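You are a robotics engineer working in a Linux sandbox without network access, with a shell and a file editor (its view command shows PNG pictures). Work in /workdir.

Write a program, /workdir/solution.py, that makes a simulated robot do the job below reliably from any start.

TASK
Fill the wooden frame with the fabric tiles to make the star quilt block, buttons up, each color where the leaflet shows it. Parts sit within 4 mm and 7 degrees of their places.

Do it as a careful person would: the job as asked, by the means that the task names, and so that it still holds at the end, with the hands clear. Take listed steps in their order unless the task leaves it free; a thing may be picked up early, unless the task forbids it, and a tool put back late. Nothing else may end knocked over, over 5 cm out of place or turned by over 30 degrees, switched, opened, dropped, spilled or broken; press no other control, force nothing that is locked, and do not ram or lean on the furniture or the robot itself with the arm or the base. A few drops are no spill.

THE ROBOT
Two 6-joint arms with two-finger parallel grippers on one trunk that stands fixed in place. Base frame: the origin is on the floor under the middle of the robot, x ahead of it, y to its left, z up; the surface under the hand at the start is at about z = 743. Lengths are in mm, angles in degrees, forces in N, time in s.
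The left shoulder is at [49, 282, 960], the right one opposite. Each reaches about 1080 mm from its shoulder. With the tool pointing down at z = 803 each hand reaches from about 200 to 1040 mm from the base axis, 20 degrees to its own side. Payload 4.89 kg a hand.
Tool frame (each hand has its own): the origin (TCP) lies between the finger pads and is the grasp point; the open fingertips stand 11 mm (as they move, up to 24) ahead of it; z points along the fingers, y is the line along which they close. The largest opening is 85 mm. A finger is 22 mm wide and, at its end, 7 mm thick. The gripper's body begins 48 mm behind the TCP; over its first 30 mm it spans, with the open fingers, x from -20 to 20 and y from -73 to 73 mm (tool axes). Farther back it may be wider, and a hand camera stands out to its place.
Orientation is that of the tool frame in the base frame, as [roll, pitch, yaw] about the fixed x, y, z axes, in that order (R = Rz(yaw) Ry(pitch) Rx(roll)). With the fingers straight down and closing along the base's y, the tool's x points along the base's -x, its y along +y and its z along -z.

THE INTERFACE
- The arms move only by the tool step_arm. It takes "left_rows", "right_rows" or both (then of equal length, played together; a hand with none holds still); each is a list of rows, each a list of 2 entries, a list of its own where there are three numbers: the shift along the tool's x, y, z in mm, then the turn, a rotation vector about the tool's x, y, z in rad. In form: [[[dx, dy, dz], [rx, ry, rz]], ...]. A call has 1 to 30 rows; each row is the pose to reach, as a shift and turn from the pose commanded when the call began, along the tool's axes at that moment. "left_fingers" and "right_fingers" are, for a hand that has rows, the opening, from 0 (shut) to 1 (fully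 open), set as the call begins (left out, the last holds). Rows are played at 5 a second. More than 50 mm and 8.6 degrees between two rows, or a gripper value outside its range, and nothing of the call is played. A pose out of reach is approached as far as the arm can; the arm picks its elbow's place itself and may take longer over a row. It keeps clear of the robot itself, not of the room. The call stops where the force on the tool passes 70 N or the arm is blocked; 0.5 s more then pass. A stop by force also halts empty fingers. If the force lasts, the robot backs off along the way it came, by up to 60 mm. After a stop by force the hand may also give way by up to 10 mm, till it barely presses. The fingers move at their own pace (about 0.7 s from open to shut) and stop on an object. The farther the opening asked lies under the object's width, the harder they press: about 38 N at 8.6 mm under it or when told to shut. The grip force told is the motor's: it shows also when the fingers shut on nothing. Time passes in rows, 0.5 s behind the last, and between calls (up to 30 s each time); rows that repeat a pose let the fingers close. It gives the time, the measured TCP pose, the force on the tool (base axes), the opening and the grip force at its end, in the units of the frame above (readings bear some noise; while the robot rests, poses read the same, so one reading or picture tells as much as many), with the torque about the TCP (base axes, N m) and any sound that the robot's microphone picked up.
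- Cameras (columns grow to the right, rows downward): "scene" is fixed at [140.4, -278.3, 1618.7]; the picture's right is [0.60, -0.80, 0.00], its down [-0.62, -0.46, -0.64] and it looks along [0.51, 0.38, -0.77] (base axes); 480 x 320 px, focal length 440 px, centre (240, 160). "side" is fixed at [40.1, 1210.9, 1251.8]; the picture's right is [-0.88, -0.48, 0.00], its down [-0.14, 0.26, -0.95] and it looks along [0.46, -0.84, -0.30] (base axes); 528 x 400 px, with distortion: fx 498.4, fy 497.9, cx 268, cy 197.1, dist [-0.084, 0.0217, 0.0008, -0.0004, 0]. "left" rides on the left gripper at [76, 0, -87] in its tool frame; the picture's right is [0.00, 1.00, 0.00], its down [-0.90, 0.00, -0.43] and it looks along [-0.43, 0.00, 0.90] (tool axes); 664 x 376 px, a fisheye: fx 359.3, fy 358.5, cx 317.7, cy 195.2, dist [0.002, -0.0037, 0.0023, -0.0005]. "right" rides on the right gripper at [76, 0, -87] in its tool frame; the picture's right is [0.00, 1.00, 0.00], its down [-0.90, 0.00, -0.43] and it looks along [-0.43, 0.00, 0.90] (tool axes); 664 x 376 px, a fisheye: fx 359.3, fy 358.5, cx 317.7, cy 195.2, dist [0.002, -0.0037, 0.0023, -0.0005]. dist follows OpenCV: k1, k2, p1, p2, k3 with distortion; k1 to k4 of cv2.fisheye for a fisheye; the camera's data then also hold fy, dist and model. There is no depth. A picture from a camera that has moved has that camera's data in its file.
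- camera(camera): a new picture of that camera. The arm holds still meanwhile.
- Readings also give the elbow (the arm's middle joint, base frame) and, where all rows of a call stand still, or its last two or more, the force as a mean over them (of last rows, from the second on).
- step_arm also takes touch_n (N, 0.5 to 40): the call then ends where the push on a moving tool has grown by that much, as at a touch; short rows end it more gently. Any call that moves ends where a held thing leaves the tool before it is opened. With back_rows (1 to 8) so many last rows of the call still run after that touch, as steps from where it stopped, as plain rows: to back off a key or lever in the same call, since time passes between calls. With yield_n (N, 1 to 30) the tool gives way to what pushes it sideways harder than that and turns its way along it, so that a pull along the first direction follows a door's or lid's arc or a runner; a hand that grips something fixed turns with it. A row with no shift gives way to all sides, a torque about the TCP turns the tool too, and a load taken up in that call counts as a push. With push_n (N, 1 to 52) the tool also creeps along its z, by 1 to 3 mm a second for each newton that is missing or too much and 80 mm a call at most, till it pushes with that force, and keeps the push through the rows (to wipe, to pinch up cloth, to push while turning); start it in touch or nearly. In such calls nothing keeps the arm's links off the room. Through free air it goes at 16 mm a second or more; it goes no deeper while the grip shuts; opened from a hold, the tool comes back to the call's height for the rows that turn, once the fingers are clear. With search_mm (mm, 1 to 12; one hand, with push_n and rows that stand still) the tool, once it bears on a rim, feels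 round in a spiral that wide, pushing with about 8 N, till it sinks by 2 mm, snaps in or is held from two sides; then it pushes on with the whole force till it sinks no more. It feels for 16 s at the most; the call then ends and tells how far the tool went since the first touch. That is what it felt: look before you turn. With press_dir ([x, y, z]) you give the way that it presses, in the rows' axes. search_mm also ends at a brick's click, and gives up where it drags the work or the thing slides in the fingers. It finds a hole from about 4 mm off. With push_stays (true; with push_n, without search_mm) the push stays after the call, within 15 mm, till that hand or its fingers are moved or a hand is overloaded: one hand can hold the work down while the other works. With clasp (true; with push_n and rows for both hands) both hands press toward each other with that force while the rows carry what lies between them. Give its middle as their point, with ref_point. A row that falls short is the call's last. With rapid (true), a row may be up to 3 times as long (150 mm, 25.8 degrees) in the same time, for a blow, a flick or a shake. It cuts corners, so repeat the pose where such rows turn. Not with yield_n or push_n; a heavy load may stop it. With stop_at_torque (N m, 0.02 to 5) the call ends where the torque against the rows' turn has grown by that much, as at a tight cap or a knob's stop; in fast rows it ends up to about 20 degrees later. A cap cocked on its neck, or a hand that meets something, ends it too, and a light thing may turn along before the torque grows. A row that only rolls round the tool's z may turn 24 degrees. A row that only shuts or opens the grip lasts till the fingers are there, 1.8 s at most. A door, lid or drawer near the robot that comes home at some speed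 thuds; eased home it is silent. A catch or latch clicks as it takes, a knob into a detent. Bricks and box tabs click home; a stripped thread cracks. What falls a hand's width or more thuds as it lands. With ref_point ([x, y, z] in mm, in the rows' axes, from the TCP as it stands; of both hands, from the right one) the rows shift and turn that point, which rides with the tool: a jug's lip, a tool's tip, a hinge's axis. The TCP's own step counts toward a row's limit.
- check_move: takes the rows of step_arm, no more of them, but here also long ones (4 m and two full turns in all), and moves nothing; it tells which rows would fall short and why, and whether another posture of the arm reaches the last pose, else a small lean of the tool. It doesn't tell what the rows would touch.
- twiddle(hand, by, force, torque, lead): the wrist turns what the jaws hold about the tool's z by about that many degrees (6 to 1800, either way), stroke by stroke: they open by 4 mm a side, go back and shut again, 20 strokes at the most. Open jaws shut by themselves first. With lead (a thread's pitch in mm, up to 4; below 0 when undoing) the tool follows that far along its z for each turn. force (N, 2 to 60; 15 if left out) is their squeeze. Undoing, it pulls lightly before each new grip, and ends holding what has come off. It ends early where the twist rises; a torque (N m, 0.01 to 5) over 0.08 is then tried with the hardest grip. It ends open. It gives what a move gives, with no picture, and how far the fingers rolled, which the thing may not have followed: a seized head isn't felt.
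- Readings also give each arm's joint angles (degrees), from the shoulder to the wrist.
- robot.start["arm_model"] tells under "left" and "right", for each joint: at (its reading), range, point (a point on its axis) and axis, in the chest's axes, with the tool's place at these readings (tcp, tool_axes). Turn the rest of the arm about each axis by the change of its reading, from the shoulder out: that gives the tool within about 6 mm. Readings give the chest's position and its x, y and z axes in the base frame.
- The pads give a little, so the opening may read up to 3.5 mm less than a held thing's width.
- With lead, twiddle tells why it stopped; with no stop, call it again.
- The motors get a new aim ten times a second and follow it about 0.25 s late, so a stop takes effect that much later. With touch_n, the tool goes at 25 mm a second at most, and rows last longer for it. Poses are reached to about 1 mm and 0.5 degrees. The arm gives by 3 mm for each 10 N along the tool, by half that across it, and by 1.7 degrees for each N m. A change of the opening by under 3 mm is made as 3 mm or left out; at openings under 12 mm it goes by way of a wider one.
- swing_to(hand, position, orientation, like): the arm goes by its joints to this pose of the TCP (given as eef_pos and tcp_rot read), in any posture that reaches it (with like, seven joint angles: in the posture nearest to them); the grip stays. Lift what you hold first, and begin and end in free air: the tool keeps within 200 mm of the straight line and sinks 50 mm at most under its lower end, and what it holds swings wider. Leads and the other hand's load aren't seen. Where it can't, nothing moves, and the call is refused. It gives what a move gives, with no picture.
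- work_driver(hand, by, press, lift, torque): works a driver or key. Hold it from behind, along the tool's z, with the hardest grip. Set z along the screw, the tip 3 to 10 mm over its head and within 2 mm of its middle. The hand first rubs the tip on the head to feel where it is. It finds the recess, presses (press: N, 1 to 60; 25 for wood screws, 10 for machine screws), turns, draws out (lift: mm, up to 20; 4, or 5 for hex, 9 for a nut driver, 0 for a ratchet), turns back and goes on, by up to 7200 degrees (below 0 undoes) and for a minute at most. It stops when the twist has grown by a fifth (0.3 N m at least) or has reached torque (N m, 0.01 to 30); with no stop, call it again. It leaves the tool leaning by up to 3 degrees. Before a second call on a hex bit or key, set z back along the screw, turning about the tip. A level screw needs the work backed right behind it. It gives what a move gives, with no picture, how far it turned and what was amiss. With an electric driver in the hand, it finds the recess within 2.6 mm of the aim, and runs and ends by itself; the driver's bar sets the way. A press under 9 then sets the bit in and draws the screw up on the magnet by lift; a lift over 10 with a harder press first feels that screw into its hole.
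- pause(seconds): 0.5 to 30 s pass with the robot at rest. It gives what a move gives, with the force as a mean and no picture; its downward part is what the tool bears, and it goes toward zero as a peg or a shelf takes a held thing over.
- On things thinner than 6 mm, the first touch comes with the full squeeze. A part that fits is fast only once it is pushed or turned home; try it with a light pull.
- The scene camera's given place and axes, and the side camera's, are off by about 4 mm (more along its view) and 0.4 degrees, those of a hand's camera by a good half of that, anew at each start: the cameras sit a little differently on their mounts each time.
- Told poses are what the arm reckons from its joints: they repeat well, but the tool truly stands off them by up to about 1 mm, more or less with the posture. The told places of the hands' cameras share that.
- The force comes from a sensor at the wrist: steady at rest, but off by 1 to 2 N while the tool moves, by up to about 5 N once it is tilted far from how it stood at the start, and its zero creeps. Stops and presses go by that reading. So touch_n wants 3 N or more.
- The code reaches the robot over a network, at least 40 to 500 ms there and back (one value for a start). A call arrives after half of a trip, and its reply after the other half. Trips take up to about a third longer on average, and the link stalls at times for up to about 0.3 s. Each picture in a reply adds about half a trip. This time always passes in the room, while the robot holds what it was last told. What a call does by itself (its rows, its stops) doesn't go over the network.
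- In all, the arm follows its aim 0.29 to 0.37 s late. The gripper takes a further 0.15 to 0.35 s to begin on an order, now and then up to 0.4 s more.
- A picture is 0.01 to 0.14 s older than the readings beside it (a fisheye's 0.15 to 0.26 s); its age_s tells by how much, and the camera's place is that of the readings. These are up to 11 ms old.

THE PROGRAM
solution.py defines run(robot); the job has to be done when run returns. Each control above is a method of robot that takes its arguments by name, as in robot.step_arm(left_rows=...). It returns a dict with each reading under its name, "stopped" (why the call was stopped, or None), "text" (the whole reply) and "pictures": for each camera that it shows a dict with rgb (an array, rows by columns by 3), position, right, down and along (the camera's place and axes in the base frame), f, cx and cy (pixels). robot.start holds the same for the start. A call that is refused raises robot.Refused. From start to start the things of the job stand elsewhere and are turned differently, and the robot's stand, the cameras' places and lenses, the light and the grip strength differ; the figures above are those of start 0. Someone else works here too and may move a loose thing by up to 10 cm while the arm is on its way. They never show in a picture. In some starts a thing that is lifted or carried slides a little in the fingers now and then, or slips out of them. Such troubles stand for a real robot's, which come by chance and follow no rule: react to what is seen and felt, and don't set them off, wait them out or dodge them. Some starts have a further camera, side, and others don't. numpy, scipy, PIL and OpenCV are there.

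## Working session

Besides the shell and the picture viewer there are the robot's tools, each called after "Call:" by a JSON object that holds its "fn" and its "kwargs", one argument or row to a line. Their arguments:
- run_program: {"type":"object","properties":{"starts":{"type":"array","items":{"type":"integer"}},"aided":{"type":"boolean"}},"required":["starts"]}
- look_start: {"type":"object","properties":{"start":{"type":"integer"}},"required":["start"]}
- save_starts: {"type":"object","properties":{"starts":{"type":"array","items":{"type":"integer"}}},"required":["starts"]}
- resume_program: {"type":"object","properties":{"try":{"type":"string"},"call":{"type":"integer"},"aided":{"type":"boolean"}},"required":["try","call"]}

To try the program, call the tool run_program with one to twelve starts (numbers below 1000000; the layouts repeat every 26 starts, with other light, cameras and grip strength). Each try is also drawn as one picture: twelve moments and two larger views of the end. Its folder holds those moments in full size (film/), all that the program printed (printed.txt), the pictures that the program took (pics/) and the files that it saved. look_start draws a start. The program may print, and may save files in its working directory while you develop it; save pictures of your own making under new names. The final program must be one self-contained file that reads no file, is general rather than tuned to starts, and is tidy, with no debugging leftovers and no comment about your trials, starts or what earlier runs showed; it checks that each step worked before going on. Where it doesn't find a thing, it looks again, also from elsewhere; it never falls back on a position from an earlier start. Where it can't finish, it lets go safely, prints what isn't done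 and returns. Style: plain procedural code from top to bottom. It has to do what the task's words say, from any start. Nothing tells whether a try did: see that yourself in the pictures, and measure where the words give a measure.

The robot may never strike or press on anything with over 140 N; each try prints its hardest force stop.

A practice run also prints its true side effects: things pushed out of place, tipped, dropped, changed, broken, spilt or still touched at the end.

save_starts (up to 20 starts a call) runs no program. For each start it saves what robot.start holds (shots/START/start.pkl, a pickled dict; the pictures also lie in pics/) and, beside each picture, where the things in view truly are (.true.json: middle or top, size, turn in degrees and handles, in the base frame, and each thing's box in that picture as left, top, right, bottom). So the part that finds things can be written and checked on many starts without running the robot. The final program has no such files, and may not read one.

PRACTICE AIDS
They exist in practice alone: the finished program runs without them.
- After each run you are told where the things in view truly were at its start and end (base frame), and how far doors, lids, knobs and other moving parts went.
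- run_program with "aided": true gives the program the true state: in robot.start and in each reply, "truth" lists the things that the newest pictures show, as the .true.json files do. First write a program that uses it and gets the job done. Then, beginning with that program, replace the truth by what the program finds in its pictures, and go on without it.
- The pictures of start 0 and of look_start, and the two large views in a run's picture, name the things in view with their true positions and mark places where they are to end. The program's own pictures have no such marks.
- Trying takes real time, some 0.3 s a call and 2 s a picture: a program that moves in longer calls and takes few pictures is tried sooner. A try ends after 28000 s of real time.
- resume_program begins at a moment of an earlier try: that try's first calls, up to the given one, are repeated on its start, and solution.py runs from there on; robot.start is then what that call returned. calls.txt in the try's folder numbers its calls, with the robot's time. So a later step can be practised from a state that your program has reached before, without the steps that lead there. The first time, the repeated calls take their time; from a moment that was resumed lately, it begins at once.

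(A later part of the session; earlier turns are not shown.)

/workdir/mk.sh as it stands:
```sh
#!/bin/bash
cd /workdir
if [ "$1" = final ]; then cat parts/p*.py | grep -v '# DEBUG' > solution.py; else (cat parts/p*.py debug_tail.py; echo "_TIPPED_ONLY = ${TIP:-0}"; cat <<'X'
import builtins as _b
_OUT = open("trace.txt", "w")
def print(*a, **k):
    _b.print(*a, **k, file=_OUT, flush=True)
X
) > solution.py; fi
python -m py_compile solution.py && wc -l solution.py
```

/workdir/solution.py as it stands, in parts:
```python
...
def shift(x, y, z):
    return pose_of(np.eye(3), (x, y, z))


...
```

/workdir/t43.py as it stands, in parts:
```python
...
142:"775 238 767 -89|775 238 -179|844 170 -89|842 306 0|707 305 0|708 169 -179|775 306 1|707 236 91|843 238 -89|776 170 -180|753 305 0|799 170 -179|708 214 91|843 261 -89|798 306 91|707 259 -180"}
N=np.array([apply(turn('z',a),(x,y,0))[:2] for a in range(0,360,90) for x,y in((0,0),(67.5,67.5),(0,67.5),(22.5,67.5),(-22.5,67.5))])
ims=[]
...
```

View /workdir/v/b.png

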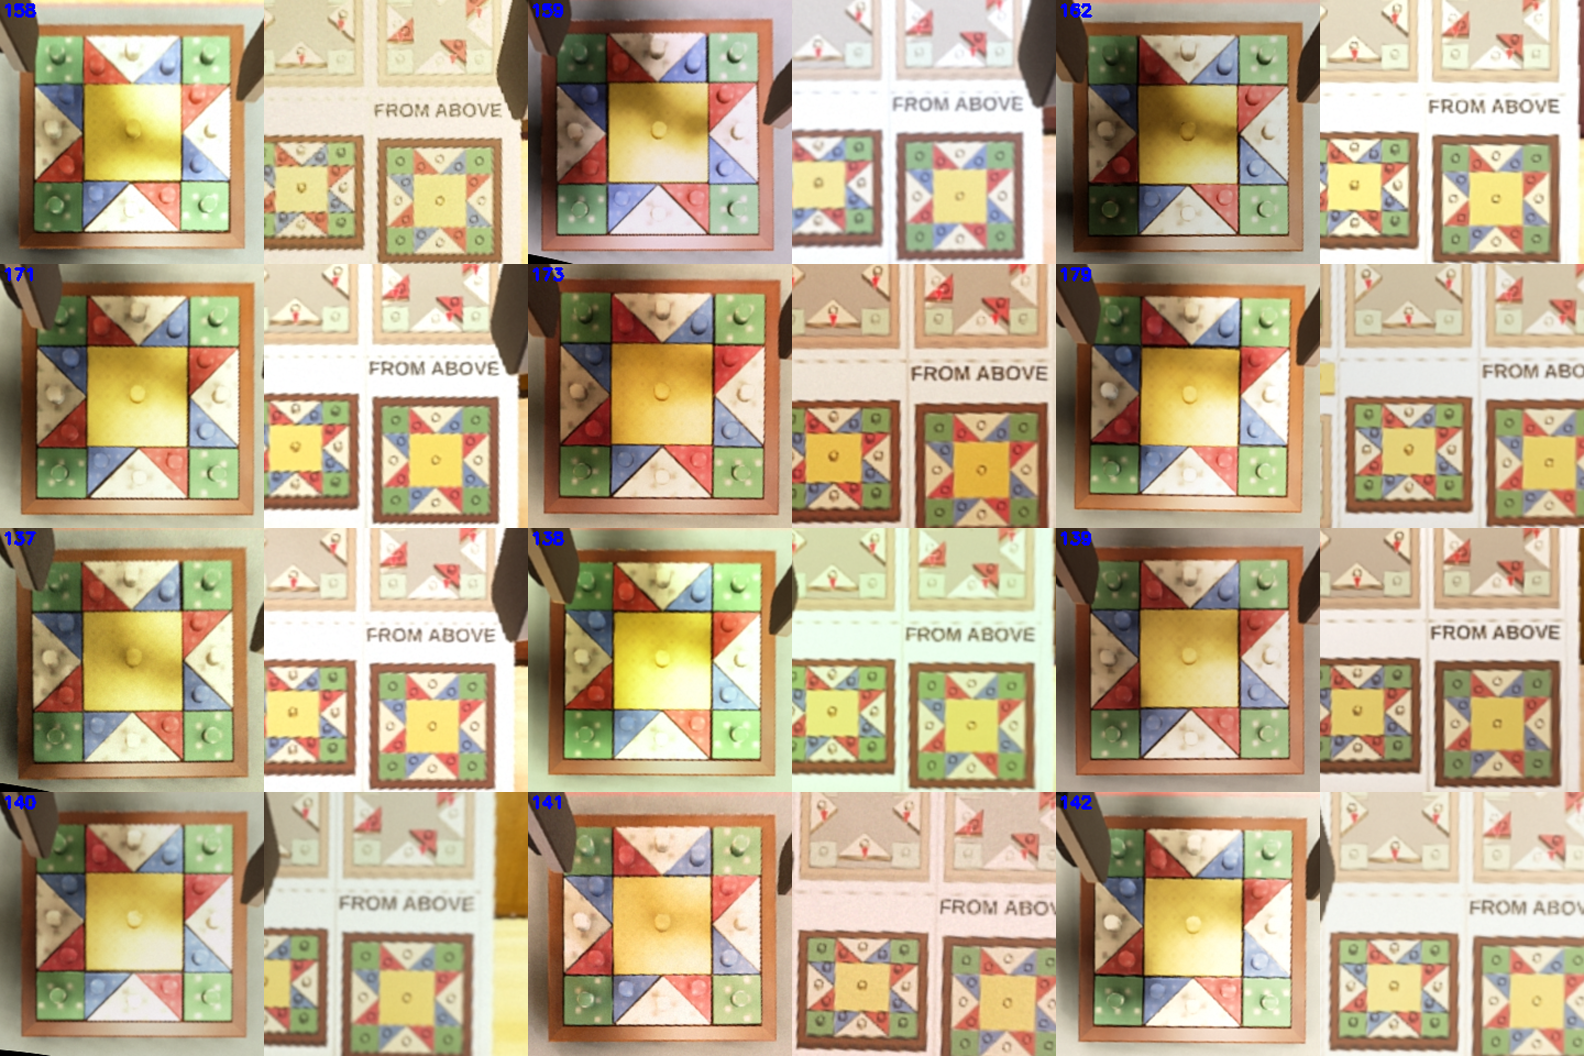

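```bash
cd /workdir && ./mk.sh && cat >> solution.py <<'E'
_set_in = set_in
def set_in(job, hand, first_grip, place, spin):
    if place["tries"] == 0 and place["pose"][0, 3] > 50:
        job["frame"] = job["frame"] @ shift(4.5, 0, 0)
        print("Test: frame estimate put off")
    return _set_in(job, hand, first_grip, place, spin)
E
```

```text
1396 solution.py
```

Call:
{"fn": "run_program", "kwargs": {
  "starts": [128]
}}

```text
start 128: the program ran to its end; ended at 742 s after 421 calls; force stops 0; side effects: none; picture: runs/021_start128/film.png
truly, at the start (base frame, mm): block frame middle [706.0, 159.0, 753.0], turned -91.0 degrees; large square tile middle [842.0, 447.0, 757.0], turned -139.0 degrees; small square tile middle [833.0, 339.0, 757.0], turned -52.0 degrees; small square tile middle [566.0, 512.0, 757.0], turned -160.0 degrees; small square tile middle [519.0, -173.0, 747.0], turned 34.0 degrees; small square tile middle [729.0, -219.0, 757.0], turned -75.0 degrees; large triangle tile middle [639.0, 343.0, 757.0], turned 24.0 degrees; large triangle tile middle [686.0, 470.0, 757.0], turned -95.0 degrees; large triangle tile middle [808.0, -32.0, 757.0], turned -88.0 degrees; large triangle tile middle [539.0, -14.0, 747.0], turned 129.0 degrees; small triangle tile middle [741.0, 329.0, 757.0], turned 4.0 degrees; small triangle tile middle [643.0, -4.0, 757.0], turned 38.0 degrees; small triangle tile middle [791.0, -101.0, 757.0], turned 81.0 degrees; small triangle tile middle [630.0, -109.0, 757.0], turned 3.0 degrees; small triangle tile middle [539.0, 282.0, 747.0], turned 4.0 degrees; small triangle tile middle [742.0, -16.0, 757.0], turned -97.0 degrees
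truly, at the end (base frame, mm): block frame middle [706.0, 160.0, 753.0], turned -91.0 degrees; large square tile middle [706.0, 159.0, 765.0], turned 179.0 degrees; small square tile middle [774.0, 91.0, 765.0], turned -90.0 degrees; small square tile middle [640.0, 229.0, 765.0], turned 179.0 degrees; small square tile middle [774.0, 227.0, 765.0], turned 89.0 degrees; small square tile middle [638.0, 92.0, 765.0], turned 0.0 degrees; large triangle tile middle [707.0, 228.0, 765.0], turned -1.0 degrees; large triangle tile middle [775.0, 161.0, 765.0], turned -91.0 degrees; large triangle tile middle [706.0, 91.0, 765.0], turned 179.0 degrees; large triangle tile middle [639.0, 160.0, 765.0], turned 89.0 degrees; small triangle tile middle [775.0, 183.0, 765.0], turned -91.0 degrees; small triangle tile middle [639.0, 138.0, 765.0], turned 89.0 degrees; small triangle tile middle [729.0, 91.0, 765.0], turned 180.0 degrees; small triangle tile middle [684.0, 228.0, 765.0], turned -1.0 degrees; small triangle tile middle [775.0, 135.0, 765.0], turned 0.0 degrees; small triangle tile middle [683.0, 92.0, 765.0], turned -90.0 degrees
```

```bash
cd /workdir && cp solution_020.py solution.py; python rep.py 128; grep '^A \|  A \|laid' runs/021_start128/trace.txt | cut -c1-100
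```

```text
128 t=705 plans=19 final off 1.3 yaw 0.6 sup 0.55 con 0.36 | Test: frame estimate put off g#31:blk9 g#32:blk10 g#35:frame(-5.23 -0.16 -0.03 0.97) Test: frame estimate put off g#39:blk7 g#40:blk10 g#43:frame(-4.43 0.19 -0.04 0.96) Test: frame estimate put off c#50:blk9 c#51:blk10 c#54:frame(-5.16 -0.01 0.05 0.94) c#55:blk10 Test: frame estimate put off r#79:frame(-0.32 0.04 -0.14 0.65) r#82:frame(-4.56 -0.15 -0.06 1.02) Test: frame estimate put off b#89:blk13 b#90:blk13 b#93:frame(-4.66 0.22 -0.01 1.02) y#103:blk8 y#104:blk6 y#108:blk7 #118:sits cream [0.1 0.7] 0.3 0.55 0.49
A cream tile needs a new grip; it will be taken up again.
A yellow tile needs a new grip; it will be taken up again.
The star block is laid.
```

```bash
cd /workdir && cmp solution.py solution_020.py && echo final && grep -c -i 'debug\|Test:' solution.py; tail -5 solution.py
```

```text
final
0
            height = fingertips(job, hand)[2] - job["frame"][2, 3] - FABRIC_Z - 5
            set_down(job, hand, shift(0, 0, -height) @ tool_pose(job, hand))
        park(job, hand)
    undone = [place["colour"] or "star point" for place in job["places"] if not place["filled"]]
    print("Tiles not laid: " + ", ".join(undone) if undone else "The star block is laid.")
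```

Call:
{"fn": "run_program", "kwargs": {
  "starts": [143,144,146,148,149,150,151,152,154,155,156,157]
}}

```text
start 143: the program ran to its end; ended at 515 s after 294 calls; force stops 0; side effects: none; picture: runs/022_start143/film.png
truly, at the start (base frame, mm): block frame middle [791.0, 286.0, 757.0], turned -88.0 degrees; large square tile middle [917.0, 597.0, 760.0], turned -144.0 degrees; small square tile middle [885.0, 458.0, 760.0], turned -82.0 degrees; small square tile middle [676.0, 634.0, 760.0], turned -18.0 degrees; small square tile middle [713.0, 38.0, 760.0], turned 131.0 degrees; small square tile middle [805.0, -44.0, 760.0], turned -102.0 degrees; large triangle tile middle [625.0, 532.0, 758.0], turned -159.0 degrees; large triangle tile middle [781.0, 641.0, 760.0], turned 27.0 degrees; large triangle tile middle [902.0, 100.0, 760.0], turned -85.0 degrees; large triangle tile middle [669.0, -63.0, 760.0], turned 161.0 degrees; small triangle tile middle [818.0, 457.0, 760.0], turned 7.0 degrees; small triangle tile middle [765.0, 115.0, 760.0], turned -96.0 degrees; small triangle tile middle [888.0, 30.0, 760.0], turned 84.0 degrees; small triangle tile middle [620.0, 140.0, 750.0], turned -151.0 degrees; small triangle tile middle [753.0, 499.0, 760.0], turned -80.0 degrees; small triangle tile middle [835.0, 113.0, 760.0], turned -94.0 degrees
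truly, at the end (base frame, mm): block frame middle [791.0, 286.0, 757.0], turned -88.0 degrees; large square tile middle [791.0, 286.0, 768.0], turned -178.0 degrees; small square tile middle [856.0, 357.0, 768.0], turned -88.0 degrees; small square tile middle [725.0, 216.0, 768.0], turned -88.0 degrees; small square tile middle [720.0, 352.0, 768.0], turned -178.0 degrees; small square tile middle [862.0, 221.0, 768.0], turned -88.0 degrees; large triangle tile middle [723.0, 283.0, 768.0], turned 92.0 degrees; large triangle tile middle [789.0, 354.0, 768.0], turned 2.0 degrees; large triangle tile middle [859.0, 289.0, 768.0], turned -88.0 degrees; large triangle tile middle [793.0, 218.0, 768.0], turned -178.0 degrees; small triangle tile middle [765.0, 354.0, 768.0], turned 2.0 degrees; small triangle tile middle [858.0, 312.0, 768.0], turned -89.0 degrees; small triangle tile middle [724.0, 261.0, 768.0], turned 92.0 degrees; small triangle tile middle [817.0, 219.0, 768.0], turned -178.0 degrees; small triangle tile middle [722.0, 307.0, 768.0], turned -178.0 degrees; small triangle tile middle [859.0, 266.0, 768.0], turned 2.0 degrees
The star block is laid.

start 144: the program ran to its end; ended at 685 s after 311 calls; force stops 0; side effects: none; picture: runs/022_start144/film.png
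truly, at the start (base frame, mm): block frame middle [757.0, 127.0, 767.0], turned -86.0 degrees; large square tile middle [834.0, 405.0, 771.0], turned 129.0 degrees; small square tile middle [845.0, 301.0, 771.0], turned -80.0 degrees; small square tile middle [538.0, 382.0, 761.0], turned -158.0 degrees; small square tile middle [618.0, -38.0, 770.0], turned 112.0 degrees; small square tile middle [755.0, -250.0, 771.0], turned 34.0 degrees; large triangle tile middle [617.0, 292.0, 771.0], turned 36.0 degrees; large triangle tile middle [640.0, 471.0, 771.0], turned -155.0 degrees; large triangle tile middle [874.0, -56.0, 771.0], turned -83.0 degrees; large triangle tile middle [675.0, -190.0, 771.0], turned 98.0 degrees; small triangle tile middle [778.0, 298.0, 771.0], turned 9.0 degrees; small triangle tile middle [737.0, -45.0, 771.0], turned -94.0 degrees; small triangle tile middle [862.0, -126.0, 771.0], turned 86.0 degrees; small triangle tile middle [605.0, -199.0, 761.0], turned -33.0 degrees; small triangle tile middle [712.0, 338.0, 771.0], turned -78.0 degrees; small triangle tile middle [807.0, -45.0, 771.0], turned -92.0 degrees
truly, at the end (base frame, mm): block frame middle [757.0, 127.0, 767.0], turned -86.0 degrees; large square tile middle [758.0, 126.0, 779.0], turned 94.0 degrees; small square tile middle [684.0, 190.0, 779.0], turned -86.0 degrees; small square tile middle [820.0, 199.0, 779.0], turned -176.0 degrees; small square tile middle [830.0, 64.0, 779.0], turned 94.0 degrees; small square tile middle [695.0, 55.0, 779.0], turned 94.0 degrees; large triangle tile middle [754.0, 195.0, 779.0], turned 4.0 degrees; large triangle tile middle [825.0, 132.0, 779.0], turned -86.0 degrees; large triangle tile middle [762.0, 59.0, 779.0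], turned -176.0 degrees; large triangle tile middle [689.0, 122.0, 779.0], turned 94.0 degrees; small triangle tile middle [729.0, 193.0, 779.0], turned 4.0 degrees; small triangle tile middle [785.0, 60.0, 779.0], turned -176.0 degrees; small triangle tile middle [691.0, 100.0, 779.0], turned 94.0 degrees; small triangle tile middle [824.0, 154.0, 779.0], turned -86.0 degrees; small triangle tile middle [775.0, 195.0, 779.0], turned 94.0 degrees; small triangle tile middle [827.0, 109.0, 779.0], turned 5.0 degrees
A green tile could not be taken where it was seen; looking again.
The star block is laid.

start 146: the program ran to its end; ended at 500 s after 309 calls; force stops 0; side effects: none; picture: runs/022_start146/film.png
truly, at the start (base frame, mm): block frame middle [743.0, 261.0, 763.0], turned -90.0 degrees; large square tile middle [815.0, 616.0, 766.0], turned -4.0 degrees; small square tile middle [859.0, 471.0, 766.0], turned -129.0 degrees; small square tile middle [611.0, 558.0, 766.0], turned 131.0 degrees; small square tile middle [625.0, 100.0, 766.0], turned 125.0 degrees; small square tile middle [761.0, -77.0, 766.0], turned -44.0 degrees; large triangle tile middle [601.0, 437.0, 766.0], turned -155.0 degrees; large triangle tile middle [718.0, 571.0, 766.0], turned -94.0 degrees; large triangle tile middle [847.0, 71.0, 766.0], turned -87.0 degrees; large triangle tile middle [642.0, -101.0, 766.0], turned -54.0 degrees; small triangle tile middle [775.0, 431.0, 766.0], turned 5.0 degrees; small triangle tile middle [645.0, 5.0, 766.0], turned -106.0 degrees; small triangle tile middle [877.0, -18.0, 766.0], turned 56.0 degrees; small triangle tile middle [546.0, 73.0, 756.0], turned 71.0 degrees; small triangle tile middle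 [712.0, 475.0, 766.0], turned -82.0 degrees; small triangle tile middle [781.0, 86.0, 766.0], turned -96.0 degrees
truly, at the end (base frame, mm): block frame middle [743.0, 261.0, 763.0], turned -90.0 degrees; large square tile middle [743.0, 261.0, 774.0], turned 0.0 degrees; small square tile middle [675.0, 193.0, 774.0], turned -180.0 degrees; small square tile middle [811.0, 193.0, 774.0], turned 91.0 degrees; small square tile middle [674.0, 329.0, 774.0], turned -180.0 degrees; small square tile middle [810.0, 329.0, 774.0], turned 0.0 degrees; large triangle tile middle [675.0, 260.0, 774.0], turned 90.0 degrees; large triangle tile middle [743.0, 193.0, 774.0], turned 180.0 degrees; large triangle tile middle [811.0, 262.0, 774.0], turned -90.0 degrees; large triangle tile middle [742.0, 329.0, 774.0], turned 0.0 degrees; small triangle tile middle [720.0, 329.0, 774.0], turned 0.0 degrees; small triangle tile middle [811.0, 284.0, 774.0], turned -90.0 degrees; small triangle tile middle [674.0, 238.0, 774.0], turned 90.0 degrees; small triangle tile middle [765.0, 193.0, 774.0], turned 180.0 degrees; small triangle tile middle [675.0, 284.0, 774.0], turned 180.0 degrees; small triangle tile middle [810.0, 238.0, 774.0], turned 1.0 degrees
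A blue tile has slipped out; it will be taken up again.
The star block is laid.

start 148: the program ran to its end; ended at 559 s after 314 calls; force stops 0; side effects: none; picture: runs/022_start148/film.png
truly, at the start (base frame, mm): block frame middle [817.0, 182.0, 755.0], turned -93.0 degrees; large square tile middle [931.0, 499.0, 759.0], turned -13.0 degrees; small square tile middle [930.0, 366.0, 759.0], turned -75.0 degrees; small square tile middle [724.0, 550.0, 759.0], turned -97.0 degrees; small square tile middle [686.0, -39.0, 759.0], turned 89.0 degrees; small square tile middle [866.0, -208.0, 757.0], turned -70.0 degrees; large triangle tile middle [655.0, 357.0, 749.0], turned 92.0 degrees; large triangle tile middle [809.0, 494.0, 759.0], turned -97.0 degrees; large triangle tile middle [911.0, -13.0, 759.0], turned -90.0 degrees; large triangle tile middle [658.0, -164.0, 759.0], turned -24.0 degrees; small triangle tile middle [859.0, 350.0, 759.0], turned 2.0 degrees; small triangle tile middle [614.0, -4.0, 749.0], turned -160.0 degrees; small triangle tile middle [891.0, -81.0, 759.0], turned 79.0 degrees; small triangle tile middle [780.0, -59.0, 759.0], turned -13.0 degrees; small triangle tile middle [739.0, 389.0, 759.0], turned 149.0 degrees; small triangle tile middle [800.0, 16.0, 759.0], turned 28.0 degrees
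truly, at the end (base frame, mm): block frame middle [817.0, 183.0, 755.0], turned -93.0 degrees; large square tile middle [817.0, 183.0, 767.0], turned -3.0 degrees; small square tile middle [888.0, 247.0, 767.0], turned -93.0 degrees; small square tile middle [752.0, 254.0, 767.0], turned -93.0 degrees; small square tile middle [881.0, 112.0, 767.0], turned 87.0 degrees; small square tile middle [745.0, 119.0, 767.0], turned 87.0 degrees; large triangle tile middle [749.0, 186.0, 767.0], turned 87.0 degrees; large triangle tile middle [814.0, 114.0, 767.0], turned 177.0 degrees; large triangle tile middle [885.0, 180.0, 767.0], turned -93.0 degrees; large triangle tile middle [820.0, 251.0, 767.0], turned -3.0 degrees; small triangle tile middle [885.0, 202.0, 767.0], turned -93.0 degrees; small triangle tile middle [837.0, 114.0, 767.0], turned 177.0 degrees; small triangle tile middle [749.0, 163.0, 767.0], turned 87.0 degrees; small triangle tile middle [798.0, 252.0, 767.0], turned -3.0 degrees; small triangle tile middle [844.0, 249.0, 767.0], turned 87.0 degrees; small triangle tile middle [884.0, 156.0, 767.0], turned -3.0 degrees
A green tile could not be taken where it was seen; looking again.
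The star block is laid.

start 149: the program ran to its end; ended at 498 s after 295 calls; force stops 0; side effects: none; picture: runs/022_start149/film.png
truly, at the start (base frame, mm): block frame middle [759.0, 173.0, 757.0], turned -93.0 degrees; large square tile middle [909.0, 454.0, 761.0], turned -82.0 degrees; small square tile middle [893.0, 320.0, 761.0], turned -157.0 degrees; small square tile middle [577.0, 517.0, 751.0], turned 89.0 degrees; small square tile middle [631.0, -36.0, 761.0], turned 49.0 degrees; small square tile middle [768.0, -185.0, 761.0], turned -88.0 degrees; large triangle tile middle [592.0, 337.0, 753.0], turned 164.0 degrees; large triangle tile middle [750.0, 484.0, 761.0], turned -97.0 degrees; large triangle tile middle [854.0, -22.0, 761.0], turned -90.0 degrees; large triangle tile middle [539.0, -141.0, 751.0], turned -5.0 degrees; small triangle tile middle [800.0, 341.0, 761.0], turned 2.0 degrees; small triangle tile middle [571.0, 61.0, 751.0], turned 13.0 degrees; small triangle tile middle [834.0, -90.0, 761.0], turned 79.0 degrees; small triangle tile middle [723.0, -68.0, 761.0], turned -13.0 degrees; small triangle tile middle [739.0, 389.0, 761.0], turned -85.0 degrees; small triangle tile middle [789.0, -3.0, 761.0], turned -99.0 degrees
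truly, at the end (base frame, mm): block frame middle [759.0, 173.0, 757.0], turned -93.0 degrees; large square tile middle [759.0, 174.0, 769.0], turned -92.0 degrees; small square tile middle [824.0, 102.0, 769.0], turned 177.0 degrees; small square tile middle [830.0, 238.0, 769.0], turned 87.0 degrees; small square tile middle [695.0, 245.0, 769.0], turned 87.0 degrees; small square tile middle [688.0, 108.0, 769.0], turned -93.0 degrees; large triangle tile middle [691.0, 176.0, 769.0], turned 87.0 degrees; large triangle tile middle [756.0, 105.0, 769.0], turned 177.0 degrees; large triangle tile middle [827.0, 170.0, 769.0], turned -93.0 degrees; large triangle tile middle [763.0, 241.0, 769.0], turned -3.0 degrees; small triangle tile middle [829.0, 192.0, 769.0], turned -93.0 degrees; small triangle tile middle [778.0, 105.0, 769.0], turned 178.0 degrees; small triangle tile middle [691.0, 154.0, 769.0], turned 87.0 degrees; small triangle tile middle [739.0, 242.0, 769.0], turned -3.0 degrees; small triangle tile middle [692.0, 199.0, 769.0], turned 177.0 degrees; small triangle tile middle [826.0, 147.0, 769.0], turned -3.0 degrees
The star block is laid.

start 150: the program ran to its end; ended at 506 s after 317 calls; force stops 0; side effects: none; picture: runs/022_start150/film.png
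truly, at the start (base frame, mm): block frame middle [744.0, 168.0, 768.0], turned -86.0 degrees; large square tile middle [821.0, 441.0, 772.0], turned 177.0 degrees; small square tile middle [832.0, 342.0, 772.0], turned -80.0 degrees; small square tile middle [588.0, 533.0, 772.0], turned 138.0 degrees; small square tile middle [649.0, -44.0, 772.0], turned 136.0 degrees; small square tile middle [774.0, -195.0, 772.0], turned 158.0 degrees; large triangle tile middle [567.0, 387.0, 768.0], turned 73.0 degrees; large triangle tile middle [712.0, 498.0, 772.0], turned 117.0 degrees; large triangle tile middle [861.0, -15.0, 772.0], turned -83.0 degrees; large triangle tile middle [619.0, -157.0, 772.0], turned -102.0 degrees; small triangle tile middle [766.0, 340.0, 772.0], turned 9.0 degrees; small triangle tile middle [553.0, 14.0, 762.0], turned -86.0 degrees; small triangle tile middle [848.0, -85.0, 772.0], turned 86.0 degrees; small triangle tile middle [540.0, -53.0, 762.0], turned 133.0 degrees; small triangle tile middle [652.0, 392.0, 772.0], turned -149.0 degrees; small triangle tile middle [794.0, -4.0, 772.0], turned -92.0 degrees
truly, at the end (base frame, mm): block frame middle [744.0, 168.0, 768.0], turned -86.0 degrees; large square tile middle [744.0, 168.0, 780.0], turned -176.0 degrees; small square tile middle [671.0, 232.0, 780.0], turned -86.0 degrees; small square tile middle [816.0, 106.0, 780.0], turned 94.0 degrees; small square tile middle [807.0, 241.0, 780.0], turned -176.0 degrees; small square tile middle [680.0, 96.0, 780.0], turned -176.0 degrees; large triangle tile middle [740.0, 236.0, 780.0], turned 4.0 degrees; large triangle tile middle [676.0, 163.0, 780.0], turned 94.0 degrees; large triangle tile middle [749.0, 100.0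, 780.0], turned -176.0 degrees; large triangle tile middle [812.0, 173.0, 780.0], turned -86.0 degrees; small triangle tile middle [717.0, 235.0, 780.0], turned 4.0 degrees; small triangle tile middle [809.0, 196.0, 780.0], turned -86.0 degrees; small triangle tile middle [679.0, 141.0, 780.0], turned 94.0 degrees; small triangle tile middle [772.0, 102.0, 780.0], turned -176.0 degrees; small triangle tile middle [675.0, 187.0, 780.0], turned -176.0 degrees; small triangle tile middle [727.0, 99.0, 780.0], turned -86.0 degrees
A blue tile has slipped out; it will be taken up again.
The star block is laid.

start 151: the program ran to its end; ended at 689 s after 312 calls; force stops 0; side effects: none; picture: runs/022_start151/film.png
truly, at the start (base frame, mm): block frame middle [834.0, -1.0, 759.0], turned -95.0 degrees; large square tile middle [979.0, 332.0, 763.0], turned 54.0 degrees; small square tile middle [949.0, 157.0, 763.0], turned -89.0 degrees; small square tile middle [855.0, 346.0, 763.0], turned -133.0 degrees; small square tile middle [682.0, -147.0, 763.0], turned 101.0 degrees; small square tile middle [774.0, -342.0, 763.0], turned -175.0 degrees; large triangle tile middle [649.0, 160.0, 753.0], turned -70.0 degrees; large triangle tile middle [689.0, 317.0, 753.0], turned 102.0 degrees; large triangle tile middle [920.0, -200.0, 763.0], turned -92.0 degrees; large triangle tile middle [630.0, -327.0, 753.0], turned 51.0 degrees; small triangle tile middle [882.0, 165.0, 763.0], turned 0.0 degrees; small triangle tile middle [638.0, -222.0, 753.0], turned -4.0 degrees; small triangle tile middle [897.0, -268.0, 763.0], turned 77.0 degrees; small triangle tile middle [787.0, -241.0, 763.0], turned -15.0 degrees; small triangle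 tile middle [824.0, 215.0, 763.0], turned -87.0 degrees; small triangle tile middle [855.0, -179.0, 763.0], turned -101.0 degrees
truly, at the end (base frame, mm): block frame middle [834.0, -1.0, 759.0], turned -95.0 degrees; large square tile middle [835.0, -2.0, 771.0], turned -5.0 degrees; small square tile middle [907.0, 59.0, 771.0], turned -96.0 degrees; small square tile middle [773.0, 73.0, 771.0], turned 175.0 degrees; small square tile middle [895.0, -75.0, 771.0], turned 85.0 degrees; small square tile middle [760.0, -63.0, 771.0], turned 175.0 degrees; large triangle tile middle [840.0, 67.0, 771.0], turned -5.0 degrees; large triangle tile middle [766.0, 4.0, 771.0], turned 85.0 degrees; large triangle tile middle [901.0, -8.0, 771.0], turned -95.0 degrees; large triangle tile middle [827.0, -69.0, 771.0], turned 175.0 degrees; small triangle tile middle [904.0, 15.0, 771.0], turned -95.0 degrees; small triangle tile middle [817.0, 69.0, 771.0], turned -6.0 degrees; small triangle tile middle [851.0, -70.0, 771.0], turned 175.0 degrees; small triangle tile middle [764.0, -17.0, 771.0], turned 85.0 degrees; small triangle tile middle [862.0, 65.0, 771.0], turned 85.0 degrees; small triangle tile middle [804.0, -67.0, 771.0], turned -95.0 degrees
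A cream tile could not be taken where it was seen; looking again.
A yellow tile has slipped out; it will be taken up again.
The star block is laid.

start 152: the program ran to its end; ended at 555 s after 345 calls; force stops 0; side effects: none; picture: runs/022_start152/film.png
truly, at the start (base frame, mm): block frame middle [749.0, 302.0, 765.0], turned -84.0 degrees; large square tile middle [854.0, 587.0, 769.0], turned 103.0 degrees; small square tile middle [866.0, 466.0, 769.0], turned -159.0 degrees; small square tile middle [582.0, 616.0, 769.0], turned -156.0 degrees; small square tile middle [570.0, 401.0, 764.0], turned 168.0 degrees; small square tile middle [785.0, -47.0, 769.0], turned 23.0 degrees; large triangle tile middle [629.0, 490.0, 769.0], turned 92.0 degrees; large triangle tile middle [725.0, 566.0, 769.0], turned 172.0 degrees; large triangle tile middle [872.0, 123.0, 769.0], turned -81.0 degrees; large triangle tile middle [619.0, 18.0, 764.0], turned -125.0 degrees; small triangle tile middle [765.0, 474.0, 769.0], turned 11.0 degrees; small triangle tile middle [714.0, 83.0, 769.0], turned 123.0 degrees; small triangle tile middle [862.0, 52.0, 769.0], turned 88.0 degrees; small triangle tile middle [617.0, 104.0, 768.0], turned -87.0 degrees; small triangle tile middle [557.0, 506.0, 764.0], turned 26.0 degrees; small triangle tile middle [804.0, 131.0, 769.0], turned -90.0 degrees
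truly, at the end (base frame, mm): block frame middle [749.0, 302.0, 765.0], turned -84.0 degrees; large square tile middle [748.0, 301.0, 777.0], turned 96.0 degrees; small square tile middle [824.0, 240.0, 777.0], turned -174.0 degrees; small square tile middle [810.0, 376.0, 777.0], turned -174.0 degrees; small square tile middle [675.0, 363.0, 777.0], turned -174.0 degrees; small square tile middle [690.0, 227.0, 777.0], turned 6.0 degrees; large triangle tile middle [681.0, 295.0, 777.0], turned 96.0 degrees; large triangle tile middle [757.0, 234.0, 777.0], turned -174.0 degrees; large triangle tile middle [744.0, 370.0, 777.0], turned 6.0 degrees; large triangle tile middle [817.0, 308.0, 777.0], turned -84.0 degrees; small triangle tile middle [720.0, 367.0, 777.0], turned 5.0 degrees; small triangle tile middle [779.0, 236.0, 777.0], turned -174.0 degrees; small triangle tile middle [684.0, 272.0, 777.0], turned 96.0 degrees; small triangle tile middle [815.0, 331.0, 777.0], turned -85.0 degrees; small triangle tile middle [819.0, 285.0, 777.0], turned 6.0 degrees; small triangle tile middle [680.0, 317.0, 777.0], turned -174.0 degrees
A blue tile needs a new grip; it will be taken up again.
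The star block is laid.

start 154: the program ran to its end; ended at 528 s after 293 calls; force stops 0; side effects: none; picture: runs/022_start154/film.png
truly, at the start (base frame, mm): block frame middle [706.0, 159.0, 757.0], turned -91.0 degrees; large square tile middle [842.0, 447.0, 761.0], turned -139.0 degrees; small square tile middle [833.0, 339.0, 761.0], turned -52.0 degrees; small square tile middle [566.0, 512.0, 761.0], turned -160.0 degrees; small square tile middle [519.0, -174.0, 751.0], turned 34.0 degrees; small square tile middle [729.0, -219.0, 761.0], turned -75.0 degrees; large triangle tile middle [639.0, 343.0, 761.0], turned 24.0 degrees; large triangle tile middle [686.0, 470.0, 761.0], turned -95.0 degrees; large triangle tile middle [808.0, -32.0, 761.0], turned -88.0 degrees; large triangle tile middle [539.0, -14.0, 751.0], turned 129.0 degrees; small triangle tile middle [742.0, 329.0, 761.0], turned 4.0 degrees; small triangle tile middle [643.0, -4.0, 761.0], turned 38.0 degrees; small triangle tile middle [791.0, -101.0, 761.0], turned 81.0 degrees; small triangle tile middle [630.0, -109.0, 761.0], turned 3.0 degrees; small triangle tile middle [539.0, 282.0, 751.0], turned 4.0 degrees; small triangle tile middle [742.0, -16.0, 761.0], turned -97.0 degrees
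truly, at the end (base frame, mm): block frame middle [706.0, 159.0, 757.0], turned -91.0 degrees; large square tile middle [708.0, 160.0, 769.0], turned 179.0 degrees; small square tile middle [774.0, 90.0, 769.0], turned -91.0 degrees; small square tile middle [639.0, 228.0, 769.0], turned 179.0 degrees; small square tile middle [775.0, 227.0, 769.0], turned 89.0 degrees; small square tile middle [638.0, 92.0, 769.0], turned 0.0 degrees; large triangle tile middle [707.0, 228.0, 769.0], turned -1.0 degrees; large triangle tile middle [775.0, 159.0, 769.0], turned -91.0 degrees; large triangle tile middle [707.0, 91.0, 769.0], turned 180.0 degrees; large triangle tile middle [638.0, 159.0, 769.0], turned 89.0 degrees; small triangle tile middle [775.0, 181.0, 769.0], turned -91.0 degrees; small triangle tile middle [639.0, 137.0, 769.0], turned 90.0 degrees; small triangle tile middle [728.0, 92.0, 769.0], turned 180.0 degrees; small triangle tile middle [685.0, 228.0, 769.0], turned -1.0 degrees; small triangle tile middle [774.0, 137.0, 769.0], turned 0.0 degrees; small triangle tile middle [683.0, 91.0, 769.0], turned -91.0 degrees
The star block is laid.

start 155: the program ran to its end; ended at 688 s after 399 calls; force stops 0; side effects: none; picture: runs/022_start155/film.png
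truly, at the start (base frame, mm): block frame middle [778.0, 186.0, 768.0], turned -94.0 degrees; large square tile middle [954.0, 490.0, 771.0], turned 97.0 degrees; small square tile middle [891.0, 346.0, 772.0], turned -88.0 degrees; small square tile middle [636.0, 526.0, 768.0], turned -131.0 degrees; small square tile middle [608.0, 323.0, 762.0], turned -153.0 degrees; small square tile middle [781.0, -150.0, 772.0], turned -101.0 degrees; large triangle tile middle [727.0, 389.0, 772.0], turned -80.0 degrees; large triangle tile middle [722.0, 529.0, 772.0], turned 91.0 degrees; large triangle tile middle [867.0, -12.0, 772.0], turned -91.0 degrees; large triangle tile middle [644.0, -101.0, 772.0], turned 82.0 degrees; small triangle tile middle [827.0, 400.0, 772.0], turned -14.0 degrees; small triangle tile middle [605.0, 15.0, 768.0], turned 77.0 degrees; small triangle tile middle [844.0, -80.0, 772.0], turned 78.0 degrees; small triangle tile middle [556.0, -101.0, 762.0], turned -32.0 degrees; small triangle tile middle [610.0, 431.0, 762.0], turned 173.0 degrees; small triangle tile middle [802.0, 9.0, 772.0], turned -100.0 degrees
truly, at the end (base frame, mm): block frame middle [778.0, 186.0, 768.0], turned -95.0 degrees; large square tile middle [778.0, 186.0, 780.0], turned 86.0 degrees; small square tile middle [716.0, 259.0, 780.0], turned -95.0 degrees; small square tile middle [840.0, 113.0, 780.0], turned 175.0 degrees; small square tile middle [851.0, 248.0, 780.0], turned 175.0 degrees; small square tile middle [705.0, 124.0, 780.0], turned -95.0 degrees; large triangle tile middle [846.0, 181.0, 780.0], turned -95.0 degrees; large triangle tile middle [710.0, 191.0, 780.0], turned 86.0 degrees; large triangle tile middle [783.0, 254.0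, 780.0], turned -5.0 degrees; large triangle tile middle [772.0, 118.0, 780.0], turned 175.0 degrees; small triangle tile middle [848.0, 203.0, 780.0], turned -94.0 degrees; small triangle tile middle [796.0, 116.0, 780.0], turned 175.0 degrees; small triangle tile middle [710.0, 168.0, 780.0], turned 86.0 degrees; small triangle tile middle [760.0, 256.0, 780.0], turned -5.0 degrees; small triangle tile middle [712.0, 214.0, 780.0], turned 176.0 degrees; small triangle tile middle [749.0, 120.0, 780.0], turned -95.0 degrees
A green tile could not be taken where it was seen; looking again.
A cream tile needs a new grip; it will be taken up again.
A cream tile needs a new grip; it will be taken up again.
The star block is laid.

start 156: the program ran to its end; ended at 545 s after 316 calls; force stops 0; side effects: none; picture: runs/022_start156/film.png
truly, at the start (base frame, mm): block frame middle [705.0, 153.0, 758.0], turned -92.0 degrees; large square tile middle [843.0, 428.0, 762.0], turned -5.0 degrees; small square tile middle [812.0, 317.0, 762.0], turned -86.0 degrees; small square tile middle [727.0, 415.0, 762.0], turned 27.0 degrees; small square tile middle [548.0, -8.0, 761.0], turned 145.0 degrees; small square tile middle [722.0, -183.0, 762.0], turned -99.0 degrees; large triangle tile middle [539.0, 374.0, 755.0], turned 6.0 degrees; large triangle tile middle [706.0, 506.0, 762.0], turned 3.0 degrees; large triangle tile middle [802.0, -41.0, 762.0], turned -89.0 degrees; large triangle tile middle [614.0, -212.0, 762.0], turned -104.0 degrees; small triangle tile middle [745.0, 322.0, 762.0], turned 3.0 degrees; small triangle tile middle [519.0, -106.0, 752.0], turned -91.0 degrees; small triangle tile middle [782.0, -110.0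, 762.0], turned 80.0 degrees; small triangle tile middle [671.0, -88.0, 762.0], turned -12.0 degrees; small triangle tile middle [531.0, 308.0, 752.0], turned 141.0 degrees; small triangle tile middle [736.0, -23.0, 762.0], turned -98.0 degrees
truly, at the end (base frame, mm): block frame middle [705.0, 153.0, 758.0], turned -92.0 degrees; large square tile middle [706.0, 153.0, 770.0], turned -2.0 degrees; small square tile middle [640.0, 224.0, 770.0], turned -92.0 degrees; small square tile middle [770.0, 83.0, 770.0], turned -2.0 degrees; small square tile middle [776.0, 219.0, 770.0], turned 178.0 degrees; small square tile middle [634.0, 88.0, 770.0], turned -92.0 degrees; large triangle tile middle [637.0, 157.0, 770.0], turned 88.0 degrees; large triangle tile middle [708.0, 221.0, 770.0], turned -2.0 degrees; large triangle tile middle [702.0, 85.0, 770.0], turned 178.0 degrees; large triangle tile middle [773.0, 150.0, 770.0], turned -93.0 degrees; small triangle tile middle [686.0, 223.0, 770.0], turned -2.0 degrees; small triangle tile middle [774.0, 173.0, 770.0], turned -93.0 degrees; small triangle tile middle [725.0, 84.0, 770.0], turned 178.0 degrees; small triangle tile middle [636.0, 133.0, 770.0], turned 88.0 degrees; small triangle tile middle [731.0, 221.0, 770.0], turned 88.0 degrees; small triangle tile middle [680.0, 87.0, 770.0], turned -93.0 degrees
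A green tile could not be taken where it was seen; looking again.
The star block is laid.

start 157: the program ran to its end; ended at 610 s after 360 calls; force stops 0; side effects: none; picture: runs/022_start157/film.png
truly, at the start (base frame, mm): block frame middle [765.0, 278.0, 755.0], turned -87.0 degrees; large square tile middle [834.0, 629.0, 759.0], turned 86.0 degrees; small square tile middle [826.0, 447.0, 759.0], turned 11.0 degrees; small square tile middle [614.0, 569.0, 759.0], turned 53.0 degrees; small square tile middle [673.0, 103.0, 759.0], turned -83.0 degrees; small square tile middle [770.0, -111.0, 757.0], turned 25.0 degrees; large triangle tile middle [566.0, 385.0, 749.0], turned -92.0 degrees; large triangle tile middle [728.0, 587.0, 759.0], turned -91.0 degrees; large triangle tile middle [878.0, 92.0, 759.0], turned -84.0 degrees; large triangle tile middle [675.0, -36.0, 759.0], turned 97.0 degrees; small triangle tile middle [759.0, 458.0, 759.0], turned -65.0 degrees; small triangle tile middle [593.0, -27.0, 749.0], turned 151.0 degrees; small triangle tile middle [864.0, 22.0, 759.0], turned 85.0 degrees; small triangle tile middle [593.0, 133.0, 749.0], turned 81.0 degrees; small triangle tile middle [542.0, 473.0, 749.0], turned 161.0 degrees; small triangle tile middle [811.0, 105.0, 759.0], turned -93.0 degrees
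truly, at the end (base frame, mm): block frame middle [765.0, 278.0, 755.0], turned -87.0 degrees; large square tile middle [766.0, 277.0, 767.0], turned 92.0 degrees; small square tile middle [695.0, 342.0, 767.0], turned 2.0 degrees; small square tile middle [837.0, 213.0, 767.0], turned 3.0 degrees; small square tile middle [831.0, 349.0, 767.0], turned -88.0 degrees; small square tile middle [700.0, 207.0, 767.0], turned -177.0 degrees; large triangle tile middle [834.0, 281.0, 767.0], turned -88.0 degrees; large triangle tile middle [770.0, 210.0, 767.0], turned -177.0 degrees; large triangle tile middle [763.0, 346.0, 767.0], turned 3.0 degrees; large triangle tile middle [698.0, 275.0, 767.0], turned 92.0 degrees; small triangle tile middle [833.0, 304.0, 767.0], turned -88.0 degrees; small triangle tile middle [792.0, 211.0, 767.0], turned -177.0 degrees; small triangle tile middle [699.0, 252.0, 767.0], turned 93.0 degrees; small triangle tile middle [740.0, 345.0, 767.0], turned 2.0 degrees; small triangle tile middle [835.0, 257.0, 767.0], turned 2.0 degrees; small triangle tile middle [746.0, 208.0, 767.0], turned -88.0 degrees
A green tile could not be taken where it was seen; looking again.
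A blue tile has slipped out; it will be taken up again.
A blue tile needs a new grip; it will be taken up again.
The star block is laid.
```

```bash
cd /workdir && python - <<'E'
s=open('t43.py').read()
a=s.index('END=');b=s.index('N=np.array')
new='''END={143:"791 286 757 -88|791 286 -178|856 357 -88|725 216 -88|720 352 -178|862 221 -88|723 283 92|789 354 2|859 289 -88|793 218 -178|765 354 2|858 312 -89|724 261 92|817 219 -178|722 307 -178|859 266 2",
144:"757 127 767 -86|758 126 94|684 190 -86|820 199 -176|830 64 94|695 55 94|754 195 4|825 132 -86|762 59 -176|689 122 94|729 193 4|785 60 -176|691 100 94|824 154 -86|775 195 94|827 109 5",
146:"743 261 763 -90|743 261 0|675 193 -180|811 193 91|674 329 -180|810 329 0|675 260 90|743 193 180|811 262 -90|742 329 0|720 329 0|811 284 -90|674 238 90|765 193 180|675 284 180|810 238 1",
148:"817 183 755 -93|817 183 -3|888 247 -93|752 254 -93|881 112 87|745 119 87|749 186 87|814 114 177|885 180 -93|820 251 -3|885 202 -93|837 114 177|749 163 87|798 252 -3|844 249 87|884 156 -3",
149:"759 173 757 -93|759 174 -92|824 102 177|830 238 87|695 245 87|688 108 -93|691 176 87|756 105 177|827 170 -93|763 241 -3|829 192 -93|778 105 178|691 154 87|739 242 -3|692 199 177|826 147 -3",
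150:"744 168 768 -86|744 168 -176|671 232 -86|816 106 94|807 241 -176|680 96 -176|740 236 4|676 163 94|749 100 -176|812 173 -86|717 235 4|809 196 -86|679 141 94|772 102 -176|675 187 -176|727 99 -86",
151:"834 -1 759 -95|835 -2 -5|907 59 -96|773 73 175|895 -75 85|760 -63 175|840 67 -5|766 4 85|901 -8 -95|827 -69 175|904 15 -95|817 69 -6|851 -70 175|764 -17 85|862 65 85|804 -67 -95",
152:"749 302 765 -84|748 301 96|824 240 -174|810 376 -174|675 363 -174|690 227 6|681 295 96|757 234 -174|744 370 6|817 308 -84|720 367 5|779 236 -174|684 272 96|815 331 -85|819 285 6|680 317 -174",
154:"706 159 757 -91|708 160 179|774 90 -91|639 228 179|775 227 89|638 92 0|707 228 -1|775 159 -91|707 91 180|638 159 89|775 181 -91|639 137 90|728 92 180|685 228 -1|774 137 0|683 91 -91",
155:"778 186 768 -95|778 186 86|716 259 -95|840 113 175|851 248 175|705 124 -95|846 181 -95|710 191 86|783 254 -5|772 118 175|848 203 -94|796 116 175|710 168 86|760 256 -5|712 214 176|749 120 -95",
156:"705 153 758 -92|706 153 -2|640 224 -92|770 83 -2|776 219 178|634 88 -92|637 157 88|708 221 -2|702 85 178|773 150 -93|686 223 -2|774 173 -93|725 84 178|636 133 88|731 221 88|680 87 -93",
157:"765 278 755 -87|766 277 92|695 342 2|837 213 3|831 349 -88|700 207 -177|834 281 -88|770 210 -177|763 346 3|698 275 92|833 304 -88|792 211 -177|699 252 93|740 345 2|835 257 2|746 208 -88"}
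'''
open('t44.py','w').write((s[:a]+new+s[b:]).replace('020_','022_'))
E
python t44.py; echo; cat runs/02[02]_*/printed.txt | sed 's/A [a-z]* tile/A tile/' | sort | uniq -c; cmp solution.py solution_020.py && echo final-in-place
```

```text
143 max off 1.8 mm, 1 deg; 144 max off 1.8 mm, 1 deg; 146 max off 1.6 mm, 1 deg; 148 max off 1.7 mm, 0 deg; 149 max off 1.4 mm, 1 deg; 150 max off 1.7 mm, 0 deg; 151 max off 1.8 mm, 1 deg; 152 max off 2.2 mm, 1 deg; 154 max off 2.2 mm, 1 deg; 155 max off 1.9 mm, 1 deg; 156 max off 2.1 mm, 1 deg; 157 max off 2.5 mm, 1 deg; 
     10 A tile could not be taken where it was seen; looking again.
      4 A tile has slipped out; it will be taken up again.
      7 A tile needs a new grip; it will be taken up again.
     24 The star block is laid.
final-in-place
```

View /workdir/v/b.png

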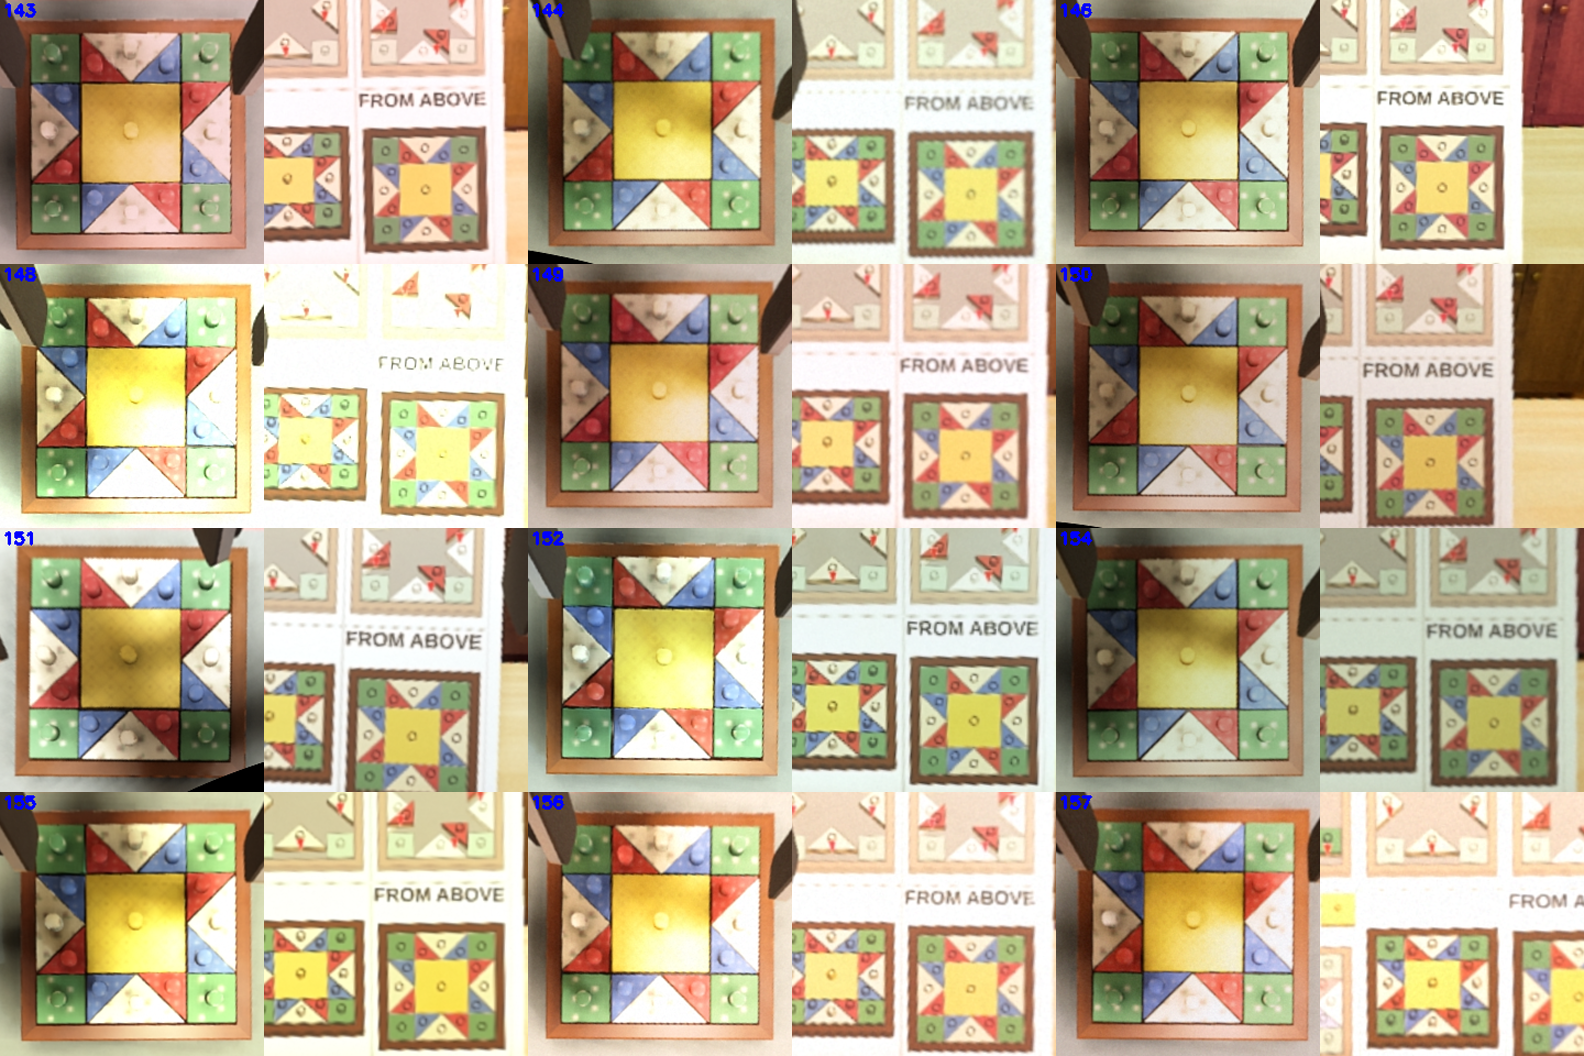

